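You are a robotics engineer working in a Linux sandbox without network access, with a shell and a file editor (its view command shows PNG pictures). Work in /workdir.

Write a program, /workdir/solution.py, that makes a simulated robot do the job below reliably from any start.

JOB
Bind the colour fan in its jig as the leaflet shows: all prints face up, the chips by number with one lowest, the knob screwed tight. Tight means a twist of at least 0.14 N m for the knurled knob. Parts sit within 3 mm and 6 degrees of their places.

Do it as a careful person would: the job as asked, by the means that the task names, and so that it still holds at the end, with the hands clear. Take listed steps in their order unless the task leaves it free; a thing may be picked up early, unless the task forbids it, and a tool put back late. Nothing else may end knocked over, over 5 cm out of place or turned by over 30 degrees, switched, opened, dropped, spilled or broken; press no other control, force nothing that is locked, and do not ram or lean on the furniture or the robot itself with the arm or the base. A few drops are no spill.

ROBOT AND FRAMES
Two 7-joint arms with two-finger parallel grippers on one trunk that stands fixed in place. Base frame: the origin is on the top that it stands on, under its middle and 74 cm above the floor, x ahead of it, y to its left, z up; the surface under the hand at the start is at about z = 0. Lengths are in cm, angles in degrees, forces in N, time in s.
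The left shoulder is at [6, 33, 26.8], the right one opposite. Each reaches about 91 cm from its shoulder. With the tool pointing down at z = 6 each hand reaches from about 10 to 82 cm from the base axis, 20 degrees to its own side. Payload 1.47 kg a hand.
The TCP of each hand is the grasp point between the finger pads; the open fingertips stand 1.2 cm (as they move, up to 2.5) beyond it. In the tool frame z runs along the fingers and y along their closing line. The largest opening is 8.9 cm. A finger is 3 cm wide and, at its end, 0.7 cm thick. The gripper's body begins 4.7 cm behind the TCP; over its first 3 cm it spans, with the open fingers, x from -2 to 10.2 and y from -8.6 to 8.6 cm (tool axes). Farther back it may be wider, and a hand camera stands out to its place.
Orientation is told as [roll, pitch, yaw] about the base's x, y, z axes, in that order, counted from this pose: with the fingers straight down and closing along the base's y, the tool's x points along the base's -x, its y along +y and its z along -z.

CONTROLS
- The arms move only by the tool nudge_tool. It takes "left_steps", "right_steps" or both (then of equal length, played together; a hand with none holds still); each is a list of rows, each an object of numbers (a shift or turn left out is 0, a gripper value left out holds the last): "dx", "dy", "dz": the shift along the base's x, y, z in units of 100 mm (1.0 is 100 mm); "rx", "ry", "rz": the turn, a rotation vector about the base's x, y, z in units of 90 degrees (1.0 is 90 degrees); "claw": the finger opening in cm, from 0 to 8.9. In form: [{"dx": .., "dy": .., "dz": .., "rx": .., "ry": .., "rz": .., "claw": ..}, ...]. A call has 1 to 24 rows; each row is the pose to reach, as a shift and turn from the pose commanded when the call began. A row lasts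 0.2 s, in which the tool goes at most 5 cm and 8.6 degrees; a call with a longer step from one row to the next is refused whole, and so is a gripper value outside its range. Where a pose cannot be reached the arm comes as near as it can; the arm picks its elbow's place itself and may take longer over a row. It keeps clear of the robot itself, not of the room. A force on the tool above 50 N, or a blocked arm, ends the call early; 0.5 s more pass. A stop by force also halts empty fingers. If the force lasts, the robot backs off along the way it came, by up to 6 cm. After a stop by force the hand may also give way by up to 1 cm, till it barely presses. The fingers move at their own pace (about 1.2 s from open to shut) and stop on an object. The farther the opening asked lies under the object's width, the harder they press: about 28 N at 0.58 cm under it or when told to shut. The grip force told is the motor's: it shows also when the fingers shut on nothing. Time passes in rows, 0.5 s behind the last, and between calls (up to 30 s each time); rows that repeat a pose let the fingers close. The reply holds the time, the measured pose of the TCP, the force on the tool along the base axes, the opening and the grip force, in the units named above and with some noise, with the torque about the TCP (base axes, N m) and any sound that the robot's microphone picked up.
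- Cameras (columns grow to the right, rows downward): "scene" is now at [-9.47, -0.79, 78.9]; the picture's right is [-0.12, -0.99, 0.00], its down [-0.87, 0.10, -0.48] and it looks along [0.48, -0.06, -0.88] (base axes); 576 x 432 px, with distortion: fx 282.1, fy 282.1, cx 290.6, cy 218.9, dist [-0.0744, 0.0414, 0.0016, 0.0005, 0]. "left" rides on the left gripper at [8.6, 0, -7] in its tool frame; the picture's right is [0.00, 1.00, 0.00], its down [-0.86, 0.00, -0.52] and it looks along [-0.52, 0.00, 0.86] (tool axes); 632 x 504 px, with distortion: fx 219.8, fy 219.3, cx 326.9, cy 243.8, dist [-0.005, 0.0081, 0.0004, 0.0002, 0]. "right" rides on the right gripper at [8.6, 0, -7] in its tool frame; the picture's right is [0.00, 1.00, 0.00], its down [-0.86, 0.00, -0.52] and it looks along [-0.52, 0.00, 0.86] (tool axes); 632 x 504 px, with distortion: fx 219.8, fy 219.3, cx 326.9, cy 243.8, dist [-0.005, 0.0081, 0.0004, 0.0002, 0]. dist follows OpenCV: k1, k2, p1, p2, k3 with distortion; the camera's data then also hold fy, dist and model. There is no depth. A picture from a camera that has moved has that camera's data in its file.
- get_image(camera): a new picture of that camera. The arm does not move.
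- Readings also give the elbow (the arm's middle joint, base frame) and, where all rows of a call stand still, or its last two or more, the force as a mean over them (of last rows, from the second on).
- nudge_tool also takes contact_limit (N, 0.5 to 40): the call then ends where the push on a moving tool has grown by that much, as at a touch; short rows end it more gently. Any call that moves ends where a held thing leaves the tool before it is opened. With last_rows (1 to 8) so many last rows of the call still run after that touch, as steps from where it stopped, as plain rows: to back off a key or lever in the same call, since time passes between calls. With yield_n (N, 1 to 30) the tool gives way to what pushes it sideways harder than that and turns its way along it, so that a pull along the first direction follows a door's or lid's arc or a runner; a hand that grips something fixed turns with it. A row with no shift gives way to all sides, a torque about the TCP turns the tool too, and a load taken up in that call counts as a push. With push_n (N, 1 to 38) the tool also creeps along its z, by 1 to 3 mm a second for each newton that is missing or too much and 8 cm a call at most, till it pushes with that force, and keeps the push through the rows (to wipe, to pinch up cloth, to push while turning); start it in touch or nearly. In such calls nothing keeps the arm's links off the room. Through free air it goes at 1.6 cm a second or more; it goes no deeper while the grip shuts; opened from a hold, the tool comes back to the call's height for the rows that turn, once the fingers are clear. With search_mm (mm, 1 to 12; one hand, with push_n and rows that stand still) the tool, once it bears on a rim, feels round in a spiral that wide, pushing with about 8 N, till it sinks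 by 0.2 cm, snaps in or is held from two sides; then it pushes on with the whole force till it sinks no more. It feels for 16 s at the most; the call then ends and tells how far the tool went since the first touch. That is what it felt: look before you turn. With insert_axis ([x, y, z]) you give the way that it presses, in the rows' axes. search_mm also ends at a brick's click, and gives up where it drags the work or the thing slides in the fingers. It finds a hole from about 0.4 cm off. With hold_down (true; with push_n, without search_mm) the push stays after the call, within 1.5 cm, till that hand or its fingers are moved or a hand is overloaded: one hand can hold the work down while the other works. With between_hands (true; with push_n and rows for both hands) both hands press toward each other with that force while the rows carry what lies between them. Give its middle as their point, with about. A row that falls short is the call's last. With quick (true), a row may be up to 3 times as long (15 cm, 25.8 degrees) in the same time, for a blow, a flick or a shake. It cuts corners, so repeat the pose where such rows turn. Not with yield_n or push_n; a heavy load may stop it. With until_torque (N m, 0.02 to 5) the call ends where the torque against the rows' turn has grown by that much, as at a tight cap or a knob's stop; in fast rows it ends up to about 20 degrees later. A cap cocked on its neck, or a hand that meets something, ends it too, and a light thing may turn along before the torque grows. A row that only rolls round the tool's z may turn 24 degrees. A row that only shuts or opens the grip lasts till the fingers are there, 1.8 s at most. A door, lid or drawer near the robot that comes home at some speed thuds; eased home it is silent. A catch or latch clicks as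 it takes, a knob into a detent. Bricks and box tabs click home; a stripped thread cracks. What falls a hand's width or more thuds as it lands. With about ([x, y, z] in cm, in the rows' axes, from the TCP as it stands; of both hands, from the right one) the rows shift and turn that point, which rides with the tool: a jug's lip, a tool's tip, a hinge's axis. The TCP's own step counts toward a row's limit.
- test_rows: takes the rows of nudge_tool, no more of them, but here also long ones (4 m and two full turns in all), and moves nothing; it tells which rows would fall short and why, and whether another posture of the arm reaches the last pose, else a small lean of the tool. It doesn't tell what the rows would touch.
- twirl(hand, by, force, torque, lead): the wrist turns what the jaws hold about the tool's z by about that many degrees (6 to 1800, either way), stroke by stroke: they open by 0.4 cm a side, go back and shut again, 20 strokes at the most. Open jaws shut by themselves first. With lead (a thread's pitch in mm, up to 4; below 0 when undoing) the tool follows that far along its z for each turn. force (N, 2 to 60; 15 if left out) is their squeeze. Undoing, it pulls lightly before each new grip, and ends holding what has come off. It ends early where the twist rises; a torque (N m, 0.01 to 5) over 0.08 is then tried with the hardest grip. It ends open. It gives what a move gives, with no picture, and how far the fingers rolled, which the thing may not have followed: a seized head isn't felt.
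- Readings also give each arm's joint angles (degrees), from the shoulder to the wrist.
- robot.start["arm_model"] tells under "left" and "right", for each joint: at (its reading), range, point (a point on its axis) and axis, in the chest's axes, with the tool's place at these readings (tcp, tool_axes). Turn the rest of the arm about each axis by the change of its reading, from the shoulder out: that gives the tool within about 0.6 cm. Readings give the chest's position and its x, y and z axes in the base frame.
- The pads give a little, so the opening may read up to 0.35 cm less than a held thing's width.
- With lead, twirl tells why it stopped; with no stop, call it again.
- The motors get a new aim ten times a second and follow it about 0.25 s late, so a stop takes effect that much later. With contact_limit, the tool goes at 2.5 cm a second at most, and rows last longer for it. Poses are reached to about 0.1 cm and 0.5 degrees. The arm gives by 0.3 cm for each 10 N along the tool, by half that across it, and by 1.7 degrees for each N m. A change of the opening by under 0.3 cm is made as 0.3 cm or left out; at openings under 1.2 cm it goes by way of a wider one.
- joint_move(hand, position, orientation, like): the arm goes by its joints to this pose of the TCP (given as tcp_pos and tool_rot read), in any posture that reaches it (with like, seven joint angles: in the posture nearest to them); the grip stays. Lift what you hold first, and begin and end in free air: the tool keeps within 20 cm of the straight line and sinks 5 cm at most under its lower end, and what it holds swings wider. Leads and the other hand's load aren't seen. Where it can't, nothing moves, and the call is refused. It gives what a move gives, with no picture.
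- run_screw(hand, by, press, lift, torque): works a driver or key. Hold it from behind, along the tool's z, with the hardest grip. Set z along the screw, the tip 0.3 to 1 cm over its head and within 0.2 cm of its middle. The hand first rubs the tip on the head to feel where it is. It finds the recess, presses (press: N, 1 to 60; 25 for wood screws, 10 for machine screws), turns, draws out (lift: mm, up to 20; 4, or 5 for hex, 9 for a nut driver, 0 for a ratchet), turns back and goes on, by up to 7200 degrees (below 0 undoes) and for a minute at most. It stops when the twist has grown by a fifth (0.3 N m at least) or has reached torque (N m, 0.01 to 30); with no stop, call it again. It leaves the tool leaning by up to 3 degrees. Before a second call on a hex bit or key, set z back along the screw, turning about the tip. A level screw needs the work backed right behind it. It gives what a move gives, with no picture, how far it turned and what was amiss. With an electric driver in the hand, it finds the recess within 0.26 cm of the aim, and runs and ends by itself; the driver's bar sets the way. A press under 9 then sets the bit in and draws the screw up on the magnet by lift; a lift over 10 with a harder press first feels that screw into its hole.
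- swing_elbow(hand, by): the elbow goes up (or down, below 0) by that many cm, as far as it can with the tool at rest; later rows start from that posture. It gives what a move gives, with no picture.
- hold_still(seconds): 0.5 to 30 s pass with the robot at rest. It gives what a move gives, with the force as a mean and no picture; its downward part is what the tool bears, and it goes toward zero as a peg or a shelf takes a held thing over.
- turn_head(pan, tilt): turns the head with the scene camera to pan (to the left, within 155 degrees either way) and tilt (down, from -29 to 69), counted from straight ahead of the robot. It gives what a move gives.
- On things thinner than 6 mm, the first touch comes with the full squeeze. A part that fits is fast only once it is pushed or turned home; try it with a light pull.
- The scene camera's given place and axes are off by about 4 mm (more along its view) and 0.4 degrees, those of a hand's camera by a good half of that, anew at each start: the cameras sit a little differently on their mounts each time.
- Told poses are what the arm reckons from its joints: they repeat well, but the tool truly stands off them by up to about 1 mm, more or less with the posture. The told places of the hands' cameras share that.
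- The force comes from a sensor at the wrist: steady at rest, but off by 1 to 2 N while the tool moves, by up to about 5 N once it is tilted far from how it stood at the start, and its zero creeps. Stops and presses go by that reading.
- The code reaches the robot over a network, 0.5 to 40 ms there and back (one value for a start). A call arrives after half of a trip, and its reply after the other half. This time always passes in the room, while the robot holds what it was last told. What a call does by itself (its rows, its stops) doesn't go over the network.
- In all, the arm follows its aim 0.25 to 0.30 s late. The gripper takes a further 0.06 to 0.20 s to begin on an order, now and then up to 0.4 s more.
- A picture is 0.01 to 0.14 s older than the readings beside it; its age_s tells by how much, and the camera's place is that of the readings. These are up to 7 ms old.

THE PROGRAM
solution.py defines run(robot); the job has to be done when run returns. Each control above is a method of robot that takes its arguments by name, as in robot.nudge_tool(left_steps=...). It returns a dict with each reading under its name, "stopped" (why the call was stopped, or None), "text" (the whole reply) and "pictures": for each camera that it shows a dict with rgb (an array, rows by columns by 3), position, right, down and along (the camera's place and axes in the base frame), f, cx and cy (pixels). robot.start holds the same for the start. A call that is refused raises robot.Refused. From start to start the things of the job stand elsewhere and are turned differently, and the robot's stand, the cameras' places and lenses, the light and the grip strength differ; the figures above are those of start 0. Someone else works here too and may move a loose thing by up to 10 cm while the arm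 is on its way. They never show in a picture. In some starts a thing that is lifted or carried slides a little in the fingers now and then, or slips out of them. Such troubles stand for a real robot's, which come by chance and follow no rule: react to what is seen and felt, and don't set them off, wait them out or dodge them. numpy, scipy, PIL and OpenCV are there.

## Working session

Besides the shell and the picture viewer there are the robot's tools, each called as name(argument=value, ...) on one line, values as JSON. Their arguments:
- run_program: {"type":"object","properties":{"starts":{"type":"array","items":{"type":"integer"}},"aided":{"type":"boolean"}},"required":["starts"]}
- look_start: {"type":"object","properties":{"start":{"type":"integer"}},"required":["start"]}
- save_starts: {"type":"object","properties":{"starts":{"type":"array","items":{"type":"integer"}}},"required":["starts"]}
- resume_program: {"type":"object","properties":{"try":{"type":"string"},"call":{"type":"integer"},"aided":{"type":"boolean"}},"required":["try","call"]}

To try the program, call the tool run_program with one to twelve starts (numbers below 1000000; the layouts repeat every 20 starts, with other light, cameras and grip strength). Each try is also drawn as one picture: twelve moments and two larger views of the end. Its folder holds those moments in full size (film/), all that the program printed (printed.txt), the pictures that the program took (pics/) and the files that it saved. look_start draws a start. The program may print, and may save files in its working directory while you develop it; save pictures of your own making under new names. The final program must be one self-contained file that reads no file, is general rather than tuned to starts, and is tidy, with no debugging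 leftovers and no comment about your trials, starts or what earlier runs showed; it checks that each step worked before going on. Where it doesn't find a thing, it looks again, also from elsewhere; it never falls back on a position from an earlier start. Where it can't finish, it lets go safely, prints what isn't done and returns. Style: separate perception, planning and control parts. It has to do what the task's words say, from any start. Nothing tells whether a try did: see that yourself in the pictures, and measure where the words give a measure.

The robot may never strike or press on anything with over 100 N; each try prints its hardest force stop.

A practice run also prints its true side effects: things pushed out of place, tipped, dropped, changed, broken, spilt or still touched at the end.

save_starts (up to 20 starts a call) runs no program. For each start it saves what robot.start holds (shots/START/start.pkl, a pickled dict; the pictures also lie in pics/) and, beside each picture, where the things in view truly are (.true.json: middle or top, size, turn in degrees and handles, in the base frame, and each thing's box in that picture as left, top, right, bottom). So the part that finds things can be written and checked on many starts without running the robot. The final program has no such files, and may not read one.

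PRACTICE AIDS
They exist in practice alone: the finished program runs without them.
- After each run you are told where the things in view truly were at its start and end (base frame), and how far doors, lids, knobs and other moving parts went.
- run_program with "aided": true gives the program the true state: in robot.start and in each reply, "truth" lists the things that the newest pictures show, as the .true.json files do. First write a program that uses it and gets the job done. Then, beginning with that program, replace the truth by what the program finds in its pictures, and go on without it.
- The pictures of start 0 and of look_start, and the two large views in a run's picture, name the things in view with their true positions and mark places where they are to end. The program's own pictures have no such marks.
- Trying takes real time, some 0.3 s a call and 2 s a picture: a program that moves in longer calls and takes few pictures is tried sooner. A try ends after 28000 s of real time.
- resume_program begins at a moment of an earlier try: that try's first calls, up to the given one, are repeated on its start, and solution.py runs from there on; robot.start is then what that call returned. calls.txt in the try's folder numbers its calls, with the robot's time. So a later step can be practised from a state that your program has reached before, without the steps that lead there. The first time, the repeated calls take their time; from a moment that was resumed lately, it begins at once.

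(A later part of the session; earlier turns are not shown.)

```bash
cd /workdir; cat src/50_arm.py src/55_plan.py src/70_hand.py
```

```text
# =============================================================================
# Planning: postures, paths and grasps
# =============================================================================

class Arm:
    """The kinematics of one arm."""

    def __init__(self, model, chest):
        self.rest = np.array(model["at"], float)
        self.limits = np.array(model["range"], float)
        self.points = apply(chest, model["point"])
        self.axes = unit(np.array(model["axis"]) @ chest[:3, :3].T)
        u, _, vt = np.linalg.svd(np.array(model["tool_axes"]).T)
        self.tool = chest @ frame(model["tcp"], u @ vt)
        self.shoulder = self.points[0]

    def chain(self, angles):
        """The tool's pose, and a point and the direction of each joint's axis."""
        moved, points, axes = np.eye(4), [], []
        for point, axis, change in zip(self.points, self.axes, angles - self.rest):
            points.append(apply(moved, point))
            axes.append(moved[:3, :3] @ axis)
            turn = spin(*(axis * change))
            moved = moved @ frame(point - turn @ point, turn)
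        return moved @ self.tool, np.array(points), np.array(axes)

    def approach(self, angles, pose, rounds, free=slice(None)):
        """The least change of the free joints that brings the tool to a pose, and the miss."""
        angles = np.array(angles, float)
        for _ in range(rounds):
            tool, points, axes = self.chain(angles)
            miss = np.r_[pose[:3, 3] - tool[:3, 3], 20 * np.radians(turn_between(tool, pose))]
            slopes = np.r_[np.cross(axes, tool[:3, 3] - points).T, 20 * axes.T][:, free]
            step = np.degrees(slopes.T @ np.linalg.solve(slopes @ slopes.T + 0.05 * np.eye(6), miss))
            angles[free] += step * min(1.0, 25 / max(np.abs(step).max(), 1e-6))
        return angles, distance(self.chain(angles)[0], pose)

    def twist(self, pose):
        """How far the camera's side of the tool is turned from straight out."""
        return wrapped(heading(pose) - bearing(pose[:3, 3] - self.shoulder))

    def posture(self, pose, swivel=0.0):
        """Joint angles for a pose with the elbow up, or None."""
        sense = self.axes[0, 2]
        seed = [sense * bearing(pose[:3, 3] - self.shoulder), -10, swivel, 130, 0, 55, -sense * self.twist(pose)]
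        angles, miss = self.approach(seed, pose, 9, [0, 1, 3, 4, 5, 6])
        angles[6] = wrapped(angles[6])
        return angles if miss < 0.2 else None

    def follow(self, angles, poses):
        """The postures that the arm takes along a path of poses, or None."""
        postures = []
        for pose in poses:
            angles, miss = self.approach(angles, pose, 2)
            if miss > 0.5:
                return None
            postures.append(angles)
        return postures

    def slack(self, angles):
        """The degrees left to the nearest joint limit."""
        return float(min((angles - self.limits[:, 0]).min(), (self.limits[:, 1] - angles).min()))

    def left_extent(self, angles):
        """How far to the left the arm's housings reach."""
        _, points, axes = self.chain(angles)
        caps = [points[k, 1] + max(0, 14.3 * axes[k, 1]) + 4.4 * np.sqrt(1 - axes[k, 1] ** 2) for k in (1, 3)]
        return max(*caps, points[6, 1] + 6)


def path_through(start, waypoints, stride, swing):
    """Poses along straight legs, at most `stride` cm and `swing` degrees apart."""
    poses = []
    for goal in waypoints:
        count = max(distance(start, goal) / stride, np.linalg.norm(turn_between(start, goal)) / swing)
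        count = max(int(np.ceil(count - 1e-6)), 1)
        poses += [between(start, goal, (k + 1) / count) for k in range(count)]
        start = goal
    return poses


def lattice(*spans, step=1.0):
    return box(*(np.linspace(low, high, int(np.ceil(abs(high - low) / step)) + 1) for low, high in spans))


class Room:
    """What stands in the way of the grippers, and the ways that keep clear of it."""

    def __init__(self, jig):
        self.jig = jig
        self.stack_top = BED_TOP
        self.post_top = BED_TOP

    def blocks(self):
        """Boxes as (frame, lowest corner, highest corner), with their margins."""
        leaflet = self.jig @ frame((LEAFLET_X, 0, 0), spin(y=30))
        return [(self.jig, (3.35, -2.9, 0), (5.1, 2.9, GUIDE_TOP + 0.3)),
                (self.jig, (-5.8, -1.8, 0), (5.3, 1.8, self.stack_top - 0.15)),
                (self.jig, (POCKET_X - 0.6, -0.6, 0), (POCKET_X + 0.6, 0.6, self.post_top)),
                (leaflet, (-1.5, -21.5, -2), (12, 25, 32))]

    def is_clear(self, tool, opening):
        half, tip = opening / 2, fingertip_depth(opening)
        finger = np.vstack([lattice((-1.5, 1.5), (half, half + 0.7), (tip - 3.7, tip)),
                            lattice((-1.5, 1.5), (half + 0.2, half + 2.6), (tip - 5.4, tip - 3.3))])
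        body = apply(tool, np.vstack([lattice((-2, 3.75), (-half - 4.2, half + 4.2), (-7.7, -4.7)),
                                      lattice((3.75, 10.5), (-2.5, 2.5), (-10.5, -4.7)),
                                      lattice((-4, 4), (-5, 5), (-26, -8), step=2.0)]))
        points = np.vstack([body, apply(tool, finger), apply(tool, finger * (1, -1, 1))])
        return body[:, 2].min() > RAIL_TOP + 0.8 and not any(
            ((local > low) & (local < high)).all(-1).any()
            for pose, low, high in self.blocks() for local in [apply(inverse(pose), points)])

    def allows(self, arm, angles, waypoints, opening):
        """Whether the arm can go from a posture straight through the waypoints."""
        poses = path_through(arm.chain(angles)[0], waypoints, 4.0, 15.0)
        postures = arm.follow(angles, poses)
        return (postures is not None
                and all(arm.slack(q) > JOINT_SLACK and arm.left_extent(q) < LEFT_LIMIT for q in postures)
                and all(self.is_clear(pose, opening) for pose in poses))

    def posture_for(self, arm, waypoints, opening):
        """A posture at travel height from which the arm can go through the waypoints, or None."""
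        if all(self.is_clear(pose, opening) for pose in waypoints):
            for swivel in (30, 15, 45) if arm.shoulder[1] > 0 else (0, -25):
                angles = arm.posture(aloft(waypoints[0]), swivel)
                if angles is not None and self.allows(arm, angles, waypoints, opening):
                    return angles
        return None

    def swing_is_clear(self, arm, start, end, opening):
        return all(self.is_clear(arm.chain(angles)[0], opening) for angles in np.linspace(start, end, 16)[1:-1])

    def spots(self):
        """Places on the table before and behind the jig, where a part may be put down."""
        return apply(self.jig, [(12.5, 0, 0), (-13, 0, 0), (12.5, 4, 0), (12.5, -4, 0), (-13, 4, 0), (-13, -4, 0)])


def aloft(pose, height=TRAVEL_HEIGHT):
    return raised(pose, max(pose[2, 3], height))


def carry_way(arm, start, goal, height):
    """Up, across and down, turning the way that does not wind up the wrist."""
    first, last = aloft(start, height), aloft(goal, height)
    middle = between(first, last, 0.5)
    if abs(wrapped(arm.twist(middle) - (arm.twist(first) + arm.twist(last)) / 2)) > 90:
        middle = frame(middle[:3, 3], spin(z=180) @ middle[:3, :3])
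    return [first, middle, last, goal]


def pinch(point, yaw=0.0, lean=0.0):
    """The tool's pose with the fingertips' middle over a point and their lowest corner level with it."""
    axes = tool_axes(yaw, lean)
    return frame(point + UP * PAD_WIDTH / 2 * abs(np.sin(np.radians(lean))) - PAD_TIP * axes[:, 2], axes)


def fingertip_height(tool):
    return float(apply(tool, box((-PAD_WIDTH / 2, PAD_WIDTH / 2), (0,), (PAD_TIP,)))[:, 2].min())


def yaws_near(yaw, step):
    return [yaw + turn for turn in sorted(range(step - 180, 181, step), key=abs)]


class Step:
    """How one part is taken and where it goes.

    `base` is the height of the part's pose over its underside, `seat` that of its underside in
    the jig and `entry` that of the first thing it has to pass on its way down.
    """

    def __init__(self, part, width, base, seat, entry=POST_TOP, x=POCKET_X):
        self.part, self.width, self.base, self.seat, self.entry, self.x = part, width, base, seat, entry, x
        self.opening = width + 1.5

    def place(self, jig, underside):
        return jig @ level(self.x, 0, underside + self.base)


class StripStep(Step):
    def __init__(self, strip, seat):
        super().__init__(strip, STRIP_WIDTH, strip.thickness, seat, x=STRIP_X)

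    def grasps(self, pose, attempt):
        """Pairs of the part's pose and the tool's pose in it, the best first."""
        for along, turn, lean in product(np.roll((0.5, -0.7, 1.7), -attempt), (0, 180), (0, 12, 20, 28, -15)):
            yield pose, pinch((along, 0, -self.base - 0.15 - 0.012 * abs(lean)), turn, lean)


class PostStep(Step):
    def __init__(self):
        super().__init__(Post(), POST_WIDTH, 0.0, POCKET_FLOOR, BED_TOP)
        self.opening = 3.0

    def grasps(self, pose, attempt):
        for lean, yaw in product((0, 15), yaws_near(wrapped(heading(pose), 90), 90)):
            yield level(*pose[:3, 3], yaw), pinch((0, 0, 2.5), 0, lean)


class RoundStep(Step):
    """The washer or the knob. `reach` is the height of the fingertips over its underside."""

    def __init__(self, part, width, base, seat, reach):
        super().__init__(part, width, base, seat)
        self.reach = reach

    def grasps(self, pose, attempt):
        for yaw in np.roll(yaws_near(0, 30), -attempt):
            yield level(*pose[:3, 3], yaw), pinch((0, 0, self.reach - self.base))


def assembly_steps():
    steps, height = [PostStep()], BED_TOP
    for strip in Strip.in_order():
        steps.append(StripStep(strip, height))
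        height += strip.thickness
    return steps + [RoundStep(Washer(), WASHER_WIDTH, WASHER_THICKNESS, height, -0.1),
                    RoundStep(Knob(), KNOB_WIDTH, KNOB_HEIGHT / 2, height + WASHER_THICKNESS, 0.25)]


def knob_turns(pose, spots):
    """Pairs of tool poses, to take the knob and to let it go, that turn its top upward.

    The hand takes it leaning one way and lets it go leaning the other; it then tips onto the
    nearest face. One that lies upside down comes to lie on its side first.
    """
    slope, ground = tilt(pose), Knob().underside(pose)
    overturned = slope > 135
    lean, aside = (22, -0.2) if overturned else (12, 0.95)
    yaws = yaws_near(0, 30) if slope > 168 else [bearing(pose[:3, 2])]
    for yaw, spot, last_yaw in product(yaws, spots, (90, -90, 60, -60, 120, -120, 0, 180)):
        tips = np.r_[pose[:2, 3], ground + 0.15] + spin(z=yaw) @ (aside, 0, 0)
        take = pinch(tips, yaw, lean)
        leave = frame(axes=tool_axes(last_yaw, max(lean - slope, -58)))
        knob = leave @ inverse(take) @ pose
        lift = -min(Knob().underside(knob), fingertip_height(leave))
        yield take, shifted(leave, np.r_[spot[:2] - knob[:2, 3], lift])


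# =============================================================================
# Control: one hand
# =============================================================================

class Mishap(Exception):
    """Something went wrong that another attempt may set right."""


class Unfinished(Exception):
    """The job cannot be finished."""


class Hand:
    """An arm with its gripper and camera. `readings` is shared and always the newest.

    `held` is the pose of the held part in the tool frame, `jig` the jig's pose as this arm finds it.
    """

    def __init__(self, robot, side, readings):
        self.robot, self.side, self.readings = robot, side, readings
        chest = frame(readings["chest position"], np.array(readings["chest axes"]).T)
        self.arm = Arm(readings["arm_model"][side], chest)
        self.camera = inverse(self.pose) @ View(readings["pictures"][side]).told
        self.mount = np.eye(4)
        self.jig = self.held = self.held_width = self.taken_at = None

    def read(self, name):
        return np.array(self.readings[f"{self.side}_{name}"], float)

    @property
    def pose(self):
        turn = Rotation.from_euler("xyz", self.read("tool_rot"), degrees=True).as_matrix()
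        return frame(self.read("tcp_pos"), turn @ TOOL_DOWN)

    @property
    def opening(self):
        return float(self.read("finger_gap"))

    @property
    def angles(self):
        return self.read("joint angles")

    def call(self, control, **arguments):
        reply = getattr(self.robot, control)(**arguments)
        self.readings.update(reply)
        return reply

    def look(self):
        view = View(self.robot.get_image(camera=self.side)["pictures"][self.side], self.mount)
        return view.ride_on(view.told @ inverse(self.camera), self.opening)

    def move(self, *waypoints, stride=3.5, **options):
        """Goes straight through the waypoints; returns why it was stopped, or None."""
        poses = path_through(self.pose, waypoints, stride, 8.0)
        poses.append(poses[-1])
        for first in range(0, len(poses), 24):
            start = self.pose
            rows = [dict(zip(("dx", "dy", "dz", "rx", "ry", "rz"),
                             np.r_[(pose[:3, 3] - start[:3, 3]) / 10, turn_between(start, pose) / 90].tolist()))
                    for pose in poses[first:first + 24]]
            stopped = self.call("nudge_tool", **{f"{self.side}_steps": rows}, **options)["stopped"]
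            if self.held is not None and not self.holds():
                raise Mishap("it slipped out of the fingers")
            if stopped:
                return stopped
        return None

    def is_at(self, pose, within):
        return distance(self.pose, pose) < within and np.linalg.norm(turn_between(self.pose, pose)) < 6 * within

    def go(self, *waypoints, exact=False):
        """A move through free air."""
        within = 0.04 if exact else 0.3
        for way in (waypoints, waypoints[-1:], waypoints[-1:]):
            if all(self.is_at(pose, within) for pose in way):
                return
            if self.move(*way):
                raise Mishap(f"the {self.side} hand was stopped on its way")
        if not self.is_at(waypoints[-1], 1.0):
            raise Mishap(f"the {self.side} hand fell short of its place")

    def press(self, pose, stride=0.12):
        """A slow move that ends at a touch; tells whether it did."""
        return bool(self.move(pose, stride=stride, contact_limit=3))

    def swing_to(self, pose, angles):
        """Goes by the joints to a pose, in the posture given."""
        if self.is_at(pose, 0.5) and np.abs(self.angles - angles).max() < 5:
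            return
        turn = Rotation.from_matrix(pose[:3, :3] @ TOOL_DOWN).as_euler("xyz", degrees=True)
        if self.call("joint_move", hand=self.side, position=pose[:3, 3].tolist(),
                     orientation=turn.tolist(), like=angles.tolist())["stopped"]:
            raise Mishap(f"the {self.side} arm was stopped on its way")

    def set_opening(self, opening):
        if abs(opening - self.opening) > 0.15:
            self.call("nudge_tool", **{f"{self.side}_steps": [{"claw": float(opening)}, {}]})

    def grip(self, pose, width):
        """Shuts on the part at a pose, which the fingers centre between them."""
        self.set_opening(width - 0.45 if width > 1.5 else 0.0)
        self.held_width, self.taken_at = width, pose
        if not self.holds():
            self.set_opening(max(self.opening, width) + 1.2)
            raise Mishap("the fingers did not get hold of it")
        self.held = inverse(self.pose) @ pose
        self.held[1, 3] = 0.0

    def holds(self):
        return abs(self.opening - self.held_width) < 0.25 and self.read("finger_force") > 3

    def release(self, opening):
        self.held = None
        self.set_opening(opening)
```

```bash
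cd /workdir; cat src/80_job.py devlog.py dev.py build.sh sl.sh
```

```text
# =============================================================================
# Control: the job
# =============================================================================

class Job:
    """Takes the steps in order, each with a check and with further attempts."""

    def __init__(self, robot):
        self.robot = robot
        self.readings = dict(robot.start)
        self.left, self.right = (Hand(robot, side, self.readings) for side in ("left", "right"))
        self.steps = assembly_steps()
        self.done = 0
        self.room = None
        self.busy = None
        self.views = []

    def run(self):
        self.room = Room(self.find_jig())
        self.park(self.left)
        for hand in (self.right, self.left):
            self.calibrate(hand)
        for step in self.steps:
            log('=========', step.part.name)  #dev
            self.install(step)
            self.done += 1

    # ---- moving about ----

    def hands_for(self, point):
        """The hands that may go to a point, the nearer first."""
        aside = point[1] - self.room.jig[1, 3]
        hands = (self.left, self.right) if aside > 4 else (self.right, self.left)
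        return hands if abs(aside) < 12 else hands[:1]

    def park(self, hand):
        side = 1 if hand is self.left else -1
        pose = frame((self.room.jig[0, 3] + 3, self.room.jig[1, 3] + 31 * side, 16), tool_axes(0))
        self.swing(hand, pose, self.room.posture_for(hand.arm, [pose], hand.opening))
        self.busy = None
        self.views.insert(0, hand.look())

    def swing(self, hand, pose, angles):
        """Takes an empty hand to a pose by way of the posture above it."""
        if angles is None:
            raise Mishap(f"the {hand.side} hand has no way to its place")
        hand.go(aloft(hand.pose))
        if not self.room.swing_is_clear(hand.arm, hand.angles, angles, hand.opening):
            back = [shifted(aloft(end), (-6, 0, 10)) for end in (hand.pose, pose)]
            hand.go(back[0])
            hand.swing_to(back[1], hand.arm.follow(angles, path_through(aloft(pose), back[1:], 4.0, 15.0))[-1])
        hand.swing_to(aloft(pose), angles)
        hand.go(pose)

    def travel(self, hand, pose, angles):
        if self.busy not in (None, hand):
            self.park(self.busy)
        self.busy = hand
        self.swing(hand, pose, angles)

    def look_from(self, point, yaws, hands=None):
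        """A picture with the TCP at a point and the camera toward the first yaw that can be had."""
        for hand, yaw, lean in product(hands or self.hands_for(point), yaws, (0, 15)):
            pose = frame(point, tool_axes(yaw, lean))
            angles = self.room.posture_for(hand.arm, [pose], hand.opening)
            if angles is not None:
                self.travel(hand, pose, angles)
                return hand.look()
        return None

    # ---- finding things ----

    def find_jig(self):
        def pictures():
            yield from (View(self.readings["pictures"][camera]) for camera in ("right", "left", "scene"))
            for hand, x, y in ((self.left, 30, 24), (self.right, 28, -8), (self.right, 22, -20), (self.left, 24, 16)):
                pose = frame((x, y, 30), tool_axes(0))
                hand.swing_to(pose, hand.arm.posture(pose, 30 if hand is self.left else 0))
                yield hand.look()
        for view in pictures():
            pose, quality = best_of(Jig().find(view))
            log('jig', pose, quality)  #dev
            if quality > 0.75:
                return pose
        raise Mishap("the jig is not to be seen")

    def calibrate(self, hand):
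        """Learns from the empty jig how the hand's camera sits, and where the jig is for this arm."""
        jig, views = self.room.jig, []
        for yaw, x, height in ((0, 0, 20), (0, -1, 11), (65, -2, 12), (-65, -2, 12), (0, -4, 9.5)):
            views.append(self.look_from(apply(jig, (x, 0, height)), yaws_near(heading(jig) + yaw, 20), [hand]))
            if len(views) == 1:
                jig, _ = Jig().fit(views, jig, doubt=0.6, tries=12)
        hand.mount, hand.jig, quality = Jig().calibrate(views, jig)
        log('CALIB', hand.side, hand.mount, hand.jig, quality)  #dev
        if quality < 0.6:
            raise Mishap(f"the {hand.side} camera does not make out the jig")
        self.room.jig = hand.jig
        self.views.clear()

    def fresh_views(self, near):
        """Pictures from ever more places, beginning around where a part was last known."""
        if near is not None:
            for yaw in (0, 90, -90):
                yield self.look_from(np.r_[near[:2, 3], 17], yaws_near(yaw, 45))
        for x, y in product((2, 10, -7), (-18, -32, 18, 32, 0, -45, 45)):
            yield self.look_from(apply(self.room.jig, (x, y, 16)), yaws_near(0, 90))

    def locate(self, part, near):
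        """Where a part is, by the pictures at hand or else by new ones."""
        def pictures():
            yield from list(self.views)
            for view in filter(None, self.fresh_views(near)):
                self.views = [view] + self.views[:6]
                yield view
        for count, view in enumerate(pictures()):
            rests = part.rests if near is not None or count > 8 else part.rests[:1]
            pose, quality = best_of([found for rest in rests for found in part.find(view, rest)])
            log('locate', part.name, view.number, pose, quality)  #dev
            if quality > part.sure:
                return pose
        raise Unfinished(f"the {part.name} is not to be found")

    def inspect(self, part, pose):
        """The pose of a small part from several sides."""
        views = []
        for yaw in (70, -70, 0):
            views.append(self.look_from(pose[:3, 3] + UP * part.look_height, yaws_near(yaw, 35)))
        return self.confirm(part, part.survey, list(filter(None, views)), pose)

    def confirm(self, part, fit, views, pose):
        fitted, quality = fit(views, pose)
        log('confirm', part.name, pose, '->', fitted, quality)  #dev
        if quality < part.likely:
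            self.views = views[-1:]
            raise Mishap(f"the {part.name} is not where it was seen")
        return fitted

    # ---- one step ----

    def install(self, step):
        near = None
        for attempt in range(8):
            try:
                near = self.locate(step.part, near)
                if not isinstance(step.part, Strip):
                    near = self.inspect(step.part, near)
                if isinstance(step.part, Knob):
                    near = self.set_upright(step, near)
                hand = self.pick(step, near, attempt)
                self.insert(step, hand)
                near = step.place(hand.jig, step.seat)
                if isinstance(step.part, Knob):
                    self.tighten(step, hand)
                self.check(step, hand)
                return
            except Mishap as mishap:
                print(f"{step.part.name}: {mishap}")
                log('MISHAP', step.part.name, str(mishap))  #dev
                near = self.recover(near)
        raise Unfinished(f"the {step.part.name} could not be put in place")

    def recover(self, near):
        """Frees the busy hand; returns where the part is to be looked for."""
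        hand = self.busy
        if hand is not None and hand.held is not None:
            self.views.clear()
            if hand.holds():
                self.put_back(hand)
            near, hand.held = hand.pose @ hand.held, None
        return near

    def put_back(self, hand):
        """Sets what the hand holds down where it was taken."""
        above = shifted(hand.taken_at @ inverse(hand.held), UP)
        hand.move(*carry_way(hand.arm, hand.pose, above, TRAVEL_HEIGHT - 1))
        hand.press(shifted(above, -1.3 * UP))
        hand.set_opening(hand.opening + 1.2)

    def pick(self, step, pose, attempt):
        for hand, (variant, grip) in product(self.hands_for(pose[:3, 3]), step.grasps(pose, attempt)):
            tool, seated = variant @ grip, step.place(hand.jig, step.seat + 0.6) @ grip
            height = step.place(hand.jig, CARRY_HEIGHT)[2, 3] + grip[2, 3]
            angles = self.room.posture_for(hand.arm, [tool, *carry_way(hand.arm, tool, seated, height)], step.opening)
            if angles is not None:
                break
        else:
            raise Unfinished(f"no hand can take the {step.part.name} where it lies")
        hand.set_opening(step.opening)
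        self.travel(hand, shifted(tool, 4.5 * UP), angles)
        pose = self.confirm(step.part, step.part.refit, [hand.look()], variant)
        self.take(hand, pose, pose @ grip, step.width)
        return hand

    def take(self, hand, pose, tool, width):
        """Goes down around a part and grips it."""
        hand.go(shifted(tool, 1.6 * UP))
        hand.press(tool, stride=0.25)
        if hand.pose[2, 3] > tool[2, 3] + 0.35:
            raise Mishap("something is in the way of the fingers")
        hand.grip(pose, width)

    def insert(self, step, hand):
        """Carries the held part over its place and lowers it there."""
        def tool_at(underside, aside=(0, 0)):
            return step.place(hand.jig, underside) @ level(*aside, 0) @ inverse(hand.held)
        hand.go(*carry_way(hand.arm, hand.pose, tool_at(step.entry + 0.6), tool_at(CARRY_HEIGHT)[2, 3]))
        for aside in ((0, 0), (0, 0), (0.12, 0), (-0.12, 0), (0, 0.12), (0, -0.12)):
            self.gauge(step, hand)
            hand.go(tool_at(step.entry + 0.3, aside), exact=True)
            low = tool_at(step.seat, aside)
            low = shifted(low, UP * max(0.0, self.room.stack_top + 0.1 - fingertip_height(low)))
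            if not self.room.is_clear(low, hand.opening):
                raise Mishap("it has slid too far in the fingers")
            passed = max(low[2, 3], tool_at(step.entry - 1.4)[2, 3])
            hand.press(raised(low, passed)) or hand.press(low, stride=0.3)
            underside = (hand.pose @ hand.held)[2, 3] - step.base
            log('insert', aside, 'underside', underside, 'short', hand.pose[2, 3] - low[2, 3])  #dev
            if hand.pose[2, 3] < low[2, 3] + 0.2 or (isinstance(step.part, Knob) and underside < POST_TOP - 0.2):
                return
            hand.go(tool_at(step.entry + 0.6))
        raise Mishap("it does not go down in its place")

    def gauge(self, step, hand):
        """Measures how the part sits in the fingers."""
        pose, quality = step.part.in_hand(hand.look(), hand.pose @ hand.held)
        log('gauge', inverse(hand.pose @ hand.held) @ pose, quality)  #dev
        if quality < step.part.likely:
            raise Mishap("it is not seen in the fingers")
        hand.held = inverse(hand.pose) @ pose

    def check(self, step, hand):
        """Lets go, and looks whether the part lies in its place."""
        hand.release(step.opening)
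        hand.go(shifted(hand.pose, UP * (POST_TOP + 1.0 - fingertip_height(hand.pose))))
        seat = step.place(hand.jig, step.seat)
        pose, quality = step.part.seated(hand.look(), seat)
        miss = inverse(seat) @ pose
        log('check', miss, quality)  #dev
        if quality < step.part.likely or np.linalg.norm(miss[:3, 3]) > 0.45 or tilt(miss) > 5:
            self.views.clear()
            raise Mishap("it does not lie in its place")
        self.room.post_top = POST_TOP
        if isinstance(step.part, Strip):
            self.room.stack_top = step.seat + step.base

    # ---- the knob ----

    def set_upright(self, step, pose):
        for _ in range(6):
            if tilt(pose) < 12:
                return pose
            pose = self.inspect(step.part, self.turn_knob(step, pose))
        raise Mishap("it does not come to stand on its open face")

    def turn_knob(self, step, pose):
        for hand, (take, leave) in product(self.hands_for(pose[:3, 3]), knob_turns(pose, self.room.spots())):
            way = carry_way(hand.arm, take, leave, CARRY_HEIGHT + 3)
            angles = self.room.posture_for(hand.arm, [take, *way], step.opening)
            if angles is not None:
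                break
        else:
            raise Unfinished("no hand can turn the knob where it lies")
        log('turn_knob', hand.side, take, leave)  #dev
        hand.set_opening(step.opening)
        self.travel(hand, shifted(take, 4.5 * UP), angles)
        moved = self.confirm(step.part, step.part.refit, [hand.look()], pose)[:3, 3] - pose[:3, 3]
        self.take(hand, shifted(pose, moved), shifted(take, moved), step.width)
        hand.go(*way[:-1], shifted(leave, UP))
        hand.press(shifted(leave, -0.4 * UP))
        pose = hand.pose @ hand.held
        hand.release(step.opening)
        hand.go(shifted(hand.pose, 5 * UP))
        return pose

    def tighten(self, step, hand):
        """Screws the knob down until two calls in a row end at the full twist."""
        tight = 0
        for _ in range(8):
            reply = hand.call("twirl", hand=hand.side, by=720, torque=KNOB_TWIST, lead=THREAD_PITCH_MM, force=15)
            tight = tight + 1 if "torque" in (reply["stopped"] or "") else 0
            if tight == 2:
                return
        raise Mishap("it does not come tight")

    # ---- the end ----

    def finish(self):
        """Leaves both hands empty and clear of the work."""
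        if self.busy is not None:
            self.recover(None)
            self.park(self.busy)


def run(robot):
    job = Job(robot)
    try:
        job.run()
        print("The fan is bound and the knob is tight.")
    except (Mishap, Unfinished, robot.Refused) as trouble:
        print(f"Stopped: {trouble}. Not done: {', '.join(step.part.name for step in job.steps[job.done:])}.")
    try:
        job.finish()
    except (Mishap, robot.Refused) as trouble:
        print(f"The hands could not be parked: {trouble}.")
# ---- development only ----
import pickle as _pk, time as _tm
_LOG=open('log.txt','w')
def log(*a):
    print(*[P(x) if getattr(x,'shape',0)==(4,4) else np.round(x,2).tolist() if isinstance(x,(np.ndarray,float)) else x for x in a],file=_LOG,flush=True)
def P(pose):
    return '(%.2f %.2f %.2f | %s)'%(*pose[:3,3],' '.join('%.1f'%a for a in Rotation.from_matrix(pose[:3,:3]).as_euler('xyz',degrees=True)))
_N=[0,0]
_call0=Hand.call
def _call(self,control,**a):
    _N[0]+=1
    try: r=_call0(self,control,**a)
    except self.robot.Refused as e:
        log('  #%d'%_N[0],self.side,control,'REFUSED',str(e)[:300]); raise
    s=self.side
    extra=[l for l in r['text'].split('\n') if not l.startswith(('left_','right_','clock','chest','head pan','left joints','right joints','stopped in'))]
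    log('  #%d'%_N[0],s[0],control[:5],{k:v for k,v in a.items() if not k.endswith('steps') and k not in('like','hand','position','orientation')} or '','t',r['clock'],*r[s+'_tcp_pos'],'|',*r[s+'_tool_rot'],'F',*r[s+'_force'],'Tz',r[s+'_wrist_torque'][2],'gap',r[s+'_finger_gap'],r[s+'_finger_force'],'q',*np.round(r[s+'_joint angles']).astype(int).tolist(),'STOP' if r['stopped'] else '',(r['stopped'] or '').replace('the force on the tool changed by as much as was asked','TOUCH').replace("; the commanded pose now lies on the row's line, as far along as the tool got",'')[:200],' '.join(extra)[:400])
    return r
Hand.call=_call
_look0=Hand.look
def _look(self,name=''):
    _N[0]+=1; _N[1]+=1
    v=_look0(self); v.number=_N[1]
    d={k:x for k,x in v.__dict__.items() if k not in('pixels','rgb','free','findings')}; d['png']=cv2.imencode('.png',v.rgb)[1]; d['opening']=self.opening; d['side']=self.side
    _pk.dump(d,open('v%03d.pkl'%_N[1],'wb')); log('  #%d'%_N[0],'look',self.side,'v%03d'%_N[1],name)
    return v
Hand.look=_look
def resumed(robot,s):
    rd=_pk.load(open(f'/workdir/shots/{s}/start.pkl','rb')); L,R=Hand(robot,'left',rd),Hand(robot,'right',rd)
    log('start keys',list(robot.start.keys())); R.call('hold_still',seconds=0.5)
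    return L,R

_run0=run
def run(robot):
    import traceback
    t=_tm.process_time()
    try: _run0(robot)
    except Exception: print(traceback.format_exc()[-900:])
    print('cpu %.0f calls %d looks %d'%(_tm.process_time()-t,_N[0],_N[1]))
import glob,pickle,json,sys,time,os
exec(''.join(open(f).read() for f in sorted(glob.glob('/workdir/src/*.py'))))
from tools_montage import montage
from tr import truth
np.set_printoptions(precision=2,suppress=True,linewidth=160)
def _tool(d,h): return frame(d[h+'_tcp_pos'],Rotation.from_euler('xyz',d[h+'_tool_rot'],degrees=True).as_matrix()@TOOL_DOWN)
_c, _s = np.cos(np.radians(31.13)), np.sin(np.radians(31.13))
CAM0 = np.array([[0, -_c, -_s, 8.57], [1, 0, 0, 0], [0, -_s, _c, -7.06], [0, 0, 0, 1]])
def exv(run,n,mount=None,gap=8.89):
    d=pickle.load(open(f'runs/{run}/ex_{n}.pkl','rb')); h,p=list(d['pictures'].items())[0]
    v=View(p,mount)
    if 'last' in d: return v.ride_on(_tool(d['last'],h),d['last'][h+'_finger_gap'],7)
    return v.ride_on(v.told@inverse(CAM0),gap,8)
def stv(s,h):
    d=pickle.load(open(f'shots/{s}/start.pkl','rb')); v=View(d['pictures'][h])
    return v if h=='scene' else v.ride_on(_tool(d,h),8.89,8)
def rv(run,n,mount=None):
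    run=glob.glob(f'runs/{run}*')[0]
    d=pickle.load(open(f'{run}/v{n:03d}.pkl','rb')); v=View.__new__(View); v.__dict__.update(d)
    v.rgb=cv2.imdecode(d['png'],1); v.pixels=v.rgb.astype(np.float32); v.free=np.ones(v.rgb.shape[:2],np.uint8)
    v.findings={}; v.brightness=float(np.median(v.pixels[:300:4, ::4]))
    if mount is not None: v.pose=v.told@mount
    return v.ride_on(v.tool,d['opening'])
def P(pose):
    return '(%.2f %.2f %.2f | %s)'%(*pose[:3,3],' '.join('%.1f'%a for a in Rotation.from_matrix(pose[:3,:3]).as_euler('xyz',degrees=True)))
def draw(view,pix=(),sc=1,crop=None,mask=False,at=None):
    im=view.rgb[...,::-1].copy()
    if mask: im[view.free==0,2]=200
    o=np.zeros(2)
    if crop is not None:
        crop=np.array(crop)
        c=(np.vstack(pix).mean(0) if at is None else np.array(at)).round().astype(int); o=np.maximum(c-crop,0); im=im[o[1]:o[1]+2*crop[1],o[0]:o[0]+2*crop[0]]
        if im.size==0: im=np.zeros((2*crop[1],2*crop[0],3),np.uint8)
    im=cv2.resize(im,None,fx=sc,fy=sc,interpolation=cv2.INTER_CUBIC)
    for k,Q in enumerate(pix):
        for p in Q:
            q=((p-o+0.5)*sc-0.5).round().astype(int)
            if 0<=q[0]<im.shape[1] and 0<=q[1]<im.shape[0]: cv2.circle(im,tuple(map(int,q)),1 if sc>1.5 else 0,[(0,255,0),(255,0,255),(0,255,255),(255,255,0)][k%4],-1)
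    return im
def label(im,t): cv2.putText(im,str(t),(3,14),0,0.5,(0,0,0),3); cv2.putText(im,str(t),(3,14),0,0.5,(0,255,255),1); return im
def grid(view,pose,x0,x1,y0,y1,ppc,step=0.5,gamma=1):
    xs=np.arange(x1,x0,-1/ppc);ys=np.arange(y1,y0,-1/ppc)
    im=view.flatten(pose,xs,ys)[0][...,::-1]; im=(255*(im/255)**gamma).astype(np.uint8).copy()
    for x in np.arange(np.ceil(x0/step)*step,x1,step):
        r=int(round((x1-x)*ppc)); cv2.line(im,(0,r),(10,r),(0,255,0),1); cv2.putText(im,f'{x:g}',(12,r+4),0,0.35,(0,255,0),1)
    for y in np.arange(np.ceil(y0/step)*step,y1,step):
        r=int(round((y1-y)*ppc)); cv2.line(im,(r,0),(r,10),(0,255,0),1); cv2.putText(im,f'{y:g}',(r-10,22),0,0.35,(0,255,0),1)
    return im

COL='red orange yellow green teal blue purple pink brown grey silver white'.split()
TN=['back cover']+[c+' chip' for c in COL]+['title cover']
#!/bin/bash
# build.sh final | build.sh [extra files]
cd /workdir
if [ "$1" = final ]; then cat src/*.py | grep -v '#dev$' > solution.py
else cat src/*.py devlog.py "$@" > solution.py; fi
python3 -m py_compile solution.py
#!/bin/bash
# sl.sh run start [from-pattern] [lines]: short log
f=$(ls -d runs/$1*_start$2)/log.txt
sed -E 's/ q -?[0-9]+ -?[0-9]+ -?[0-9]+ -?[0-9]+ -?[0-9]+ -?[0-9]+ -?[0-9]+//; s/\{.contact_limit.: 3\}/CL/; s/ +/ /g' $f | awk -v p="$3" 'index($0,p){on=1} on' | head -${4:-60} | cut -c1-${5:-190}
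```

```bash
cd /workdir; ./sl.sh 016 1 "========= knob" 70 210
```

```text
========= knob
locate knob 122 (26.30 5.03 1.81 | 38.1 6.7 0.6) 0.0
locate knob 115 (27.29 3.55 1.68 | -38.0 7.2 -0.7) 0.0
locate knob 111 (26.25 5.13 1.81 | 38.3 6.6 0.6) 0.0
locate knob 107 (27.34 3.56 1.69 | -37.5 6.6 -0.6) 0.0
locate knob 103 (26.24 5.05 1.81 | 38.1 6.7 0.6) 0.0
locate knob 99 (27.24 3.49 1.66 | -38.1 7.1 -0.7) 0.0
locate knob 95 (26.25 5.17 1.80 | 38.0 6.3 0.4) 0.0
locate knob 87 None 0.0
locate knob 83 (22.72 3.12 1.69 | 33.8 -4.2 -2.8) 0.0
locate knob 79 (29.24 4.97 -0.42 | -162.5 64.6 95.2) 0.43
locate knob 75 None 0.0
locate knob 71 None 0.0
locate knob 70 (28.97 -1.09 2.00 | 156.0 6.9 -0.4) 0.0
locate knob 69 (29.35 4.97 -0.15 | 12.6 80.9 -161.5) 0.58
locate knob 68 None 0.0
locate knob 67 None 0.0
locate knob 58 (48.25 -26.94 1.46 | 174.3 6.4 92.1) 0.8
 #637 r nudge t 792.3 21.43 3.99 14.01 | -0.1 2.1 -179.3 F -0.3 0.8 -1.1 Tz -0.01 gap 3.72 0.0 
 #638 r joint t 796.1 48.28 -26.99 14.06 | 0.1 0.2 -80.1 F -0.1 0.6 -0.8 Tz 0.0 gap 3.72 0.0 
 #639 r nudge t 797.3 48.21 -26.86 8.91 | -0.2 -0.2 -80.1 F 0.0 0.3 -0.5 Tz 0.0 gap 3.72 0.1 
 #640 look right v132 
 #641 r nudge t 798.5 48.2 -26.93 13.98 | -0.1 -0.2 -80.1 F 0.0 0.5 -0.8 Tz 0.0 gap 3.72 0.0 
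 #642 r joint t 802.6 48.3 -26.96 14.01 | 0.2 -0.1 105.0 F 0.1 0.6 -0.8 Tz 0.01 gap 3.72 0.1 
 #643 r nudge t 803.7 48.21 -26.91 8.97 | 0.0 -0.1 105.1 F -0.2 0.5 -0.5 Tz 0.0 gap 3.72 0.1 
 #644 look right v133 
 #645 r nudge t 804.9 48.16 -26.93 14.0 | -0.1 -0.1 105.1 F -0.1 0.4 -0.8 Tz -0.02 gap 3.72 0.1 
 #646 r joint t 807.0 48.29 -26.91 13.97 | 0.1 0.2 174.9 F -0.1 0.4 -0.5 Tz 0.0 gap 3.72 0.0 
 #647 r nudge t 808.1 48.23 -27.02 8.95 | -0.1 -0.3 174.9 F -0.1 0.6 -0.5 Tz 0.01 gap 3.72 0.1 
 #648 look right v134 
confirm knob (48.25 -26.94 1.46 | 174.3 6.4 92.1) -> (48.48 -26.86 0.72 | -178.5 -1.8 89.4) 0.9
turn_knob right (49.22 -26.86 3.03 | 180.0 22.0 -0.0) (10.80 4.11 2.60 | 180.0 -58.0 -0.0)
 #649 r nudge t 811.2 48.24 -27.02 8.98 | -0.1 -0.3 174.9 F 0.0 0.5 -0.5 Tz 0.01 gap 4.0 0.1 
 #650 r nudge t 812.3 48.21 -27.01 14.06 | -0.1 -0.2 174.9 F 0.0 0.5 -0.5 Tz -0.01 gap 4.0 0.1 
 #651 r joint t 813.6 49.2 -26.88 14.05 | -0.2 -21.9 179.9 F 0.2 0.2 -0.8 Tz 0.01 gap 4.0 0.0 
 #652 r nudge t 814.8 49.18 -26.91 7.45 | 0.2 -22.1 -179.8 F 0.7 0.5 -0.9 Tz 0.02 gap 4.0 0.1 
 #653 look right v135 
confirm knob (48.48 -26.86 0.72 | -178.5 -1.8 89.4) -> (48.46 -26.87 0.78 | -172.1 -1.6 89.4) 0.85
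 #654 r nudge t 815.7 49.26 -26.8 4.71 | 0.3 -22.0 179.6 F 0.4 0.4 -0.8 Tz 0.03 gap 4.0 0.1 
 #655 r nudge CL t 817.9 49.22 -26.84 3.16 | -0.2 -21.7 -179.6 F 0.3 0.4 -0.6 Tz 0.02 gap 4.0 0.2 
 #656 r nudge t 819.4 49.22 -26.84 3.16 | -0.4 -22.0 -179.6 F 0.1 0.2 -0.5 Tz 0.01 gap 2.35 18.4 
 #657 r nudge t 823.3 17.94 -1.7 10.72 | -0.2 43.0 179.5 F -0.9 0.8 -0.8 Tz -0.07 gap 2.35 18.6 right hand out of reach, approached as far as the arm can: row 17 (row 17: the arm would meet the robot's body; sh
 #658 r nudge t 824.0 17.96 -1.72 10.72 | -0.2 43.0 179.6 F -1.0 1.0 -0.9 Tz -0.09 gap 2.35 18.5 right hand out of reach, approached as far as the arm can: row 1 (row 1: the arm would meet the robot's body; sho
 #659 r nudge t 824.8 17.96 -1.72 10.72 | -0.2 43.0 179.6 F -1.0 1.0 -1.0 Tz -0.09 gap 2.35 18.1 right hand out of reach, approached as far as the arm can: row 1 (row 1: the arm would meet the robot's body; sho
MISHAP knob the right hand fell short of its place
 #660 r nudge t 828.7 49.23 -26.95 4.19 | -0.3 -21.9 -179.5 F 0.5 0.3 -1.4 Tz 0.0 gap 2.35 18.7 
 #661 r nudge CL t 831.7 49.26 -26.91 3.14 | -0.6 -22.3 -179.4 F 0.1 0.1 -0.2 Tz 0.01 gap 2.35 18.2 STOP stopped in row 12 (right hand): TOUCH 
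 #662 r nudge t 832.8 49.25 -26.91 3.13 | -0.6 -22.3 -179.4 F 0.4 0.1 -0.5 Tz 0.0 gap 3.6 0.0 
 #663 r nudge t 834.3 49.22 -26.83 14.06 | -0.6 -22.2 -179.4 F 0.5 0.4 -1.3 Tz 0.02 gap 3.6 0.0 
 #664 r joint t 835.5 48.45 -26.95 16.96 | 0.2 -0.2 180.0 F 0.0 0.5 -0.6 Tz 0.0 gap 3.6 0.1 
 #665 look right v136 
locate knob 136 (48.39 -26.94 0.67 | 176.9 12.4 -179.0) 0.87
 #666 r joint t 838.4 48.42 -26.96 14.02 | 0.0 -0.1 -80.1 F 0.0 0.7 -0.5 Tz 0.01 gap 3.6 0.0 
 #667 r nudge t 839.5 48.38 -26.95 8.18 | -0.1 -0.1 -80.1 F -0.2 0.7 -0.5 Tz 0.0 gap 3.6 0.0 
 #668 look right v137 
 #669 r nudge t 840.6 48.32 -26.9 13.96 | 0.0 -0.1 -80.1 F 0.0 0.6 -0.6 Tz 0.0 gap 3.6 0.0 
 #670 r joint t 844.8 48.37 -26.94 14.0 | -0.1 -0.2 105.1 F 0.2 0.9 -0.6 Tz 0.0 gap 3.6 0.1 
 #671 r nudge t 845.9 48.36 -26.97 8.13 | 0.1 0.2 105.2 F 0.0 0.8 -0.5 Tz 0.0 gap 3.6 0.1 
 #672 look right v138 
 #673 r nudge t 847.1 48.36 -26.97 14.09 | 0.0 0.2 105.2 F 0.0 0.7 -0.6 Tz 0.0 gap 3.6 0.1 
 #674 r joint t 849.2 48.37 -26.91 13.98 | 0.1 0.2 175.2 F 0.1 0.7 -0.5 Tz 0.0 gap 3.6 0.1 
 #675 r nudge t 850.4 48.38 -26.93 8.18 | 0.0 -0.3 174.7 F 0.2 1.0 -0.4 Tz 0.0 gap 3.6 0.0 
 #676 look right v139 
confirm knob (48.39 -26.94 0.67 | 176.9 12.4 -179.0) -> (48.52 -26.91 0.70 | 178.9 -1.0 -179.5) 0.88
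turn_knob right (49.26 -26.91 3.03 | 180.0 22.0 -0.0) (10.79 4.11 2.60 | 180.0 -58.0 -0.0)
 #677 r nudge t 852.7 48.38 -26.95 8.2 | 0.0 -0.3 174.7 F -0.1 0.9 -0.4 Tz 0.0 gap 3.89 0.1 
 #678 r nudge t 853.8 48.35 -26.94 14.01 | 0.0 -0.2 174.7 F -0.3 0.8 -0.4 Tz 0.0 gap 3.89 0.2 
 #679 r joint t 855.1 49.29 -26.92 14.02 | 0.1 -22.0 180.0 F 0.6 0.6 -0.7 Tz 0.03 gap 3.89 0.1 
 #680 r nudge t 856.2 49.17 -26.92 7.56 | 0.2 -22.1 179.9 F 0.3 0.4 -0.7 Tz 0.03 gap 3.89 0.1 
 #681 look right v140 
```

```bash
cd /workdir; grep -v "^  #" runs/016_start6/log.txt | awk 'index($0,"========= knob"){on=1} on' | cut -c1-200 | head -70; cat t21.py; cat t22.py
```

```text
========= knob
locate knob 74 (26.52 -0.13 1.81 | 38.3 7.1 0.7) 0.0
locate knob 67 (26.69 -1.34 1.77 | -37.4 7.1 -0.7) 0.0
locate knob 63 (26.58 -0.21 1.79 | 38.2 7.0 0.7) 0.0
locate knob 59 (28.76 -7.48 1.70 | -39.6 7.9 -1.0) 0.0
locate knob 58 (26.66 -1.34 1.76 | -37.6 7.2 -0.7) 0.0
locate knob 57 (26.24 -1.61 1.72 | -36.5 7.5 -0.8) 0.0
locate knob 56 (28.19 6.89 0.32 | -60.5 66.6 149.4) 0.17
locate knob 52 (26.58 -0.28 1.80 | 38.2 7.0 0.7) 0.0
locate knob 48 (26.71 -1.33 1.76 | -37.4 7.2 -0.7) 0.0
locate knob 44 (26.57 -0.22 1.80 | 38.1 6.7 0.6) 0.0
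locate knob 84 (27.18 -1.67 1.88 | -49.8 -0.9 2.7) 0.0
locate knob 85 (26.15 -1.68 1.77 | -36.9 7.6 -0.9) 0.0
locate knob 87 None 0.0
locate knob 88 (22.84 -0.55 1.95 | 36.2 14.8 3.3) 0.0
locate knob 90 (29.41 -3.61 1.88 | -0.9 -3.0 0.1) 0.0
locate knob 91 None 0.0
locate knob 93 None 0.0
locate knob 95 (46.42 -33.03 0.64 | -10.9 85.5 -0.6) 0.74
confirm knob (46.42 -33.03 0.64 | -10.9 85.5 -0.6) -> (46.09 -32.84 1.25 | -30.1 82.4 -22.0) 0.39
MISHAP knob the knob is not where it was seen
locate knob 98 (48.17 -32.82 4.97 | -9.9 35.5 -178.9) 0.18
locate knob 99 (46.31 -32.72 2.21 | -4.4 74.5 2.2) 0.56
locate knob 100 (46.05 -32.88 0.70 | -25.7 79.9 -16.8) 0.81
confirm knob (46.05 -32.88 0.70 | -25.7 79.9 -16.8) -> (46.06 -32.78 1.26 | 38.1 80.2 47.2) 0.52
turn_knob right (47.51 -32.55 2.91 | 180.0 12.0 8.8) (38.37 -3.91 2.83 | -180.0 -58.0 -90.0)
confirm knob (46.06 -32.78 1.26 | 38.1 80.2 47.2) -> (46.03 -32.78 1.31 | 46.6 81.6 55.4) 0.0
MISHAP knob the knob is not where it was seen
locate knob 104 (48.51 -32.32 3.87 | -3.7 23.3 -179.2) 0.33
locate knob 105 (46.29 -32.69 2.35 | 6.3 -37.0 -2.3) 0.56
locate knob 106 (46.08 -32.56 1.54 | -10.3 79.4 3.7) 0.67
confirm knob (46.08 -32.56 1.54 | -10.3 79.4 3.7) -> (46.10 -32.81 1.27 | 37.4 79.0 45.4) 0.53
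turn_knob right (47.56 -32.62 2.91 | 180.0 12.0 7.4) (38.37 -3.92 2.81 | -180.0 -58.0 -90.0)
confirm knob (46.10 -32.81 1.27 | 37.4 79.0 45.4) -> (46.17 -32.68 1.17 | 43.8 80.2 51.3) 0.24
MISHAP knob the knob is not where it was seen
locate knob 110 (46.60 -32.64 1.73 | 9.0 34.0 -1.1) 0.46
locate knob 111 (46.33 -32.73 2.38 | -5.6 34.1 -179.3) 0.57
locate knob 112 (46.07 -32.91 0.58 | -19.9 77.7 -11.8) 0.84
confirm knob (46.07 -32.91 0.58 | -19.9 77.7 -11.8) -> (46.07 -32.81 1.27 | 37.4 79.4 46.0) 0.55
turn_knob right (47.53 -32.60 2.91 | 180.0 12.0 8.1) (38.37 -3.91 2.82 | -180.0 -58.0 -90.0)
confirm knob (46.07 -32.81 1.27 | 37.4 79.4 46.0) -> (46.00 -32.63 1.34 | 46.4 80.8 53.7) 0.0
MISHAP knob the knob is not where it was seen
locate knob 116 (48.77 -32.37 4.07 | -2.4 25.4 -179.5) 0.27
locate knob 117 (46.32 -32.72 2.42 | -5.9 34.1 -179.3) 0.49
locate knob 118 (46.05 -32.87 0.69 | -24.4 78.8 -15.2) 0.86
confirm knob (46.05 -32.87 0.69 | -24.4 78.8 -15.2) -> (46.07 -32.76 1.27 | -22.5 80.4 -15.0) 0.52
turn_knob right (47.53 -32.56 2.91 | 180.0 12.0 7.8) (38.37 -3.92 2.81 | -180.0 -58.0 -90.0)
confirm knob (46.07 -32.76 1.27 | -22.5 80.4 -15.0) -> (46.06 -32.74 1.35 | -159.4 79.5 -150.8) 0.0
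MISHAP knob the knob is not where it was seen
locate knob 122 (24.18 0.12 1.54 | -27.2 6.8 -0.4) 0.0
locate knob 123 (46.29 -32.68 2.35 | 7.8 -37.4 -2.9) 0.58
locate knob 124 (46.06 -32.58 1.50 | -25.1 78.5 -15.4) 0.82
confirm knob (46.06 -32.58 1.50 | -25.1 78.5 -15.4) -> (46.09 -32.78 1.27 | -21.4 79.9 -14.0) 0.58
turn_knob right (47.55 -32.58 2.91 | 180.0 12.0 7.7) (38.37 -3.92 2.80 | -180.0 -58.0 -90.0)
confirm knob (46.09 -32.78 1.27 | -21.4 79.9 -14.0) -> (46.11 -32.71 1.30 | -140.3 84.2 -132.3) 0.0
MISHAP knob the knob is not where it was seen
locate knob 128 (49.06 -32.23 4.42 | -4.3 28.3 -179.2) 0.19
locate knob 129 (46.29 -32.72 2.38 | -5.8 35.1 -179.4) 0.54
locate knob 130 (46.08 -32.87 0.68 | -6.0 80.8 1.8) 0.79
confirm knob (46.08 -32.87 0.68 | -6.0 80.8 1.8) -> (46.08 -32.79 1.26 | -23.5 80.8 -16.0) 0.56
turn_knob right (47.53 -32.59 2.91 | 180.0 12.0 7.8) (38.37 -3.91 2.82 | -180.0 -58.0 -90.0)
confirm knob (46.08 -32.79 1.26 | -23.5 80.8 -16.0) -> (46.26 -32.74 1.18 | -152.5 82.2 -148.7) 0.0
MISHAP knob the knob is not where it was seen
locate knob 134 (47.43 -32.77 2.62 | 155.6 73.0 133.5) 0.28
locate knob 135 (46.30 -32.69 2.42 | -5.9 35.6 -179.4) 0.56
locate knob 136 (46.05 -32.93 0.58 | -5.7 80.4 1.8) 0.76
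confirm knob (46.05 -32.93 0.58 | -5.7 80.4 1.8) -> (46.08 -32.77 1.26 | -5.8 81.5 1.5) 0.55
turn_knob right (47.54 -32.58 2.91 | 180.0 12.0 7.4) (38.37 -3.91 2.82 | -180.0 -58.0 -90.0)
confirm knob (46.08 -32.77 1.26 | -5.8 81.5 1.5) -> (46.20 -32.86 1.25 | -179.9 60.9 -168.1) 0.0
MISHAP knob the knob is not where it was seen
from dev import *
import re
S=Strip.in_order(); J=Jig()
def views(run):
    L=open(glob.glob(f'runs/{run}*')[0]+'/log.txt').read().split('\n'); out=[]
    for i,l in enumerate(L):
        m=re.match(r'confirm (chip (\d+)|back cover|title cover)',l)
        if m:
            n=int(re.search(r'v(\d+)',L[i-1]).group(1)); k=int(m.group(2)) if m.group(2) else (0 if 'back' in l else 13)
            a=re.findall(r'-?[\d.]+',l.split('->')[1]); out.append((n,k,level(*map(float,a[:2]),2+S[k].thickness,float(a[5]))))
    return out
for run,j0 in (('015_start0',(30.9,-6.04)),('015_start3',(30.9,4))):
  H=views(run)
  for side,ns in (('right',range(2,7)),('left',range(8,13))):
    V=[rv(run,n) for n in ns]; m,jp,q=J.calibrate(V,level(*j0,0)); print(run,side,P(m),P(jp),q)
    for n in ns:
        v=rv(run,n,m); p,q=fit_pose([v],J.empty,jp,(.3,.3,.3,1,1,1)); print('    ',n,P(inverse(jp)@p),round(q,2))
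    for n,k,C in H[:9]:
        v=rv(run,n,m)
        if v.side==side:
            p,q=fit_pose([v],S[k].outline,C,(.3,.3,.3,1,1,1),tries=3); 
            def pred(x,v):
                o=S[k].outline; o=Outline(o.points*(1+x[3],1+x[4],1),o.tangents,o.walls)
                return o.seen(v,C@level(x[0],x[1],0,x[2]))
            x,q2=fit_edges([v],pred,(.3,.3,1,.03,.03),(5,4,3,2,2),start=[*(inverse(C)@p)[:2,3],0,.01,.01]); print('   strip',k,P(p),round(q,2),'scale',x[3:].round(4).tolist(),round(q2,2))
from dev import *
J=Jig(); S=Strip.in_order()
V=[rv('015_start3',n) for n in range(2,7)]; m,jp,q=J.calibrate(V,level(30.9,4,0))
ims=[]
for n in (3,4):
    v=rv('015_start3',n,m); px=J.empty.seen(v,jp)[0]
    ims.append(draw(v,[px],4,(110,125),at=v.project(apply(jp,(1,0,1))))[::-1,::-1].copy())
montage(ims,2,'v/a.png',1.0)
```

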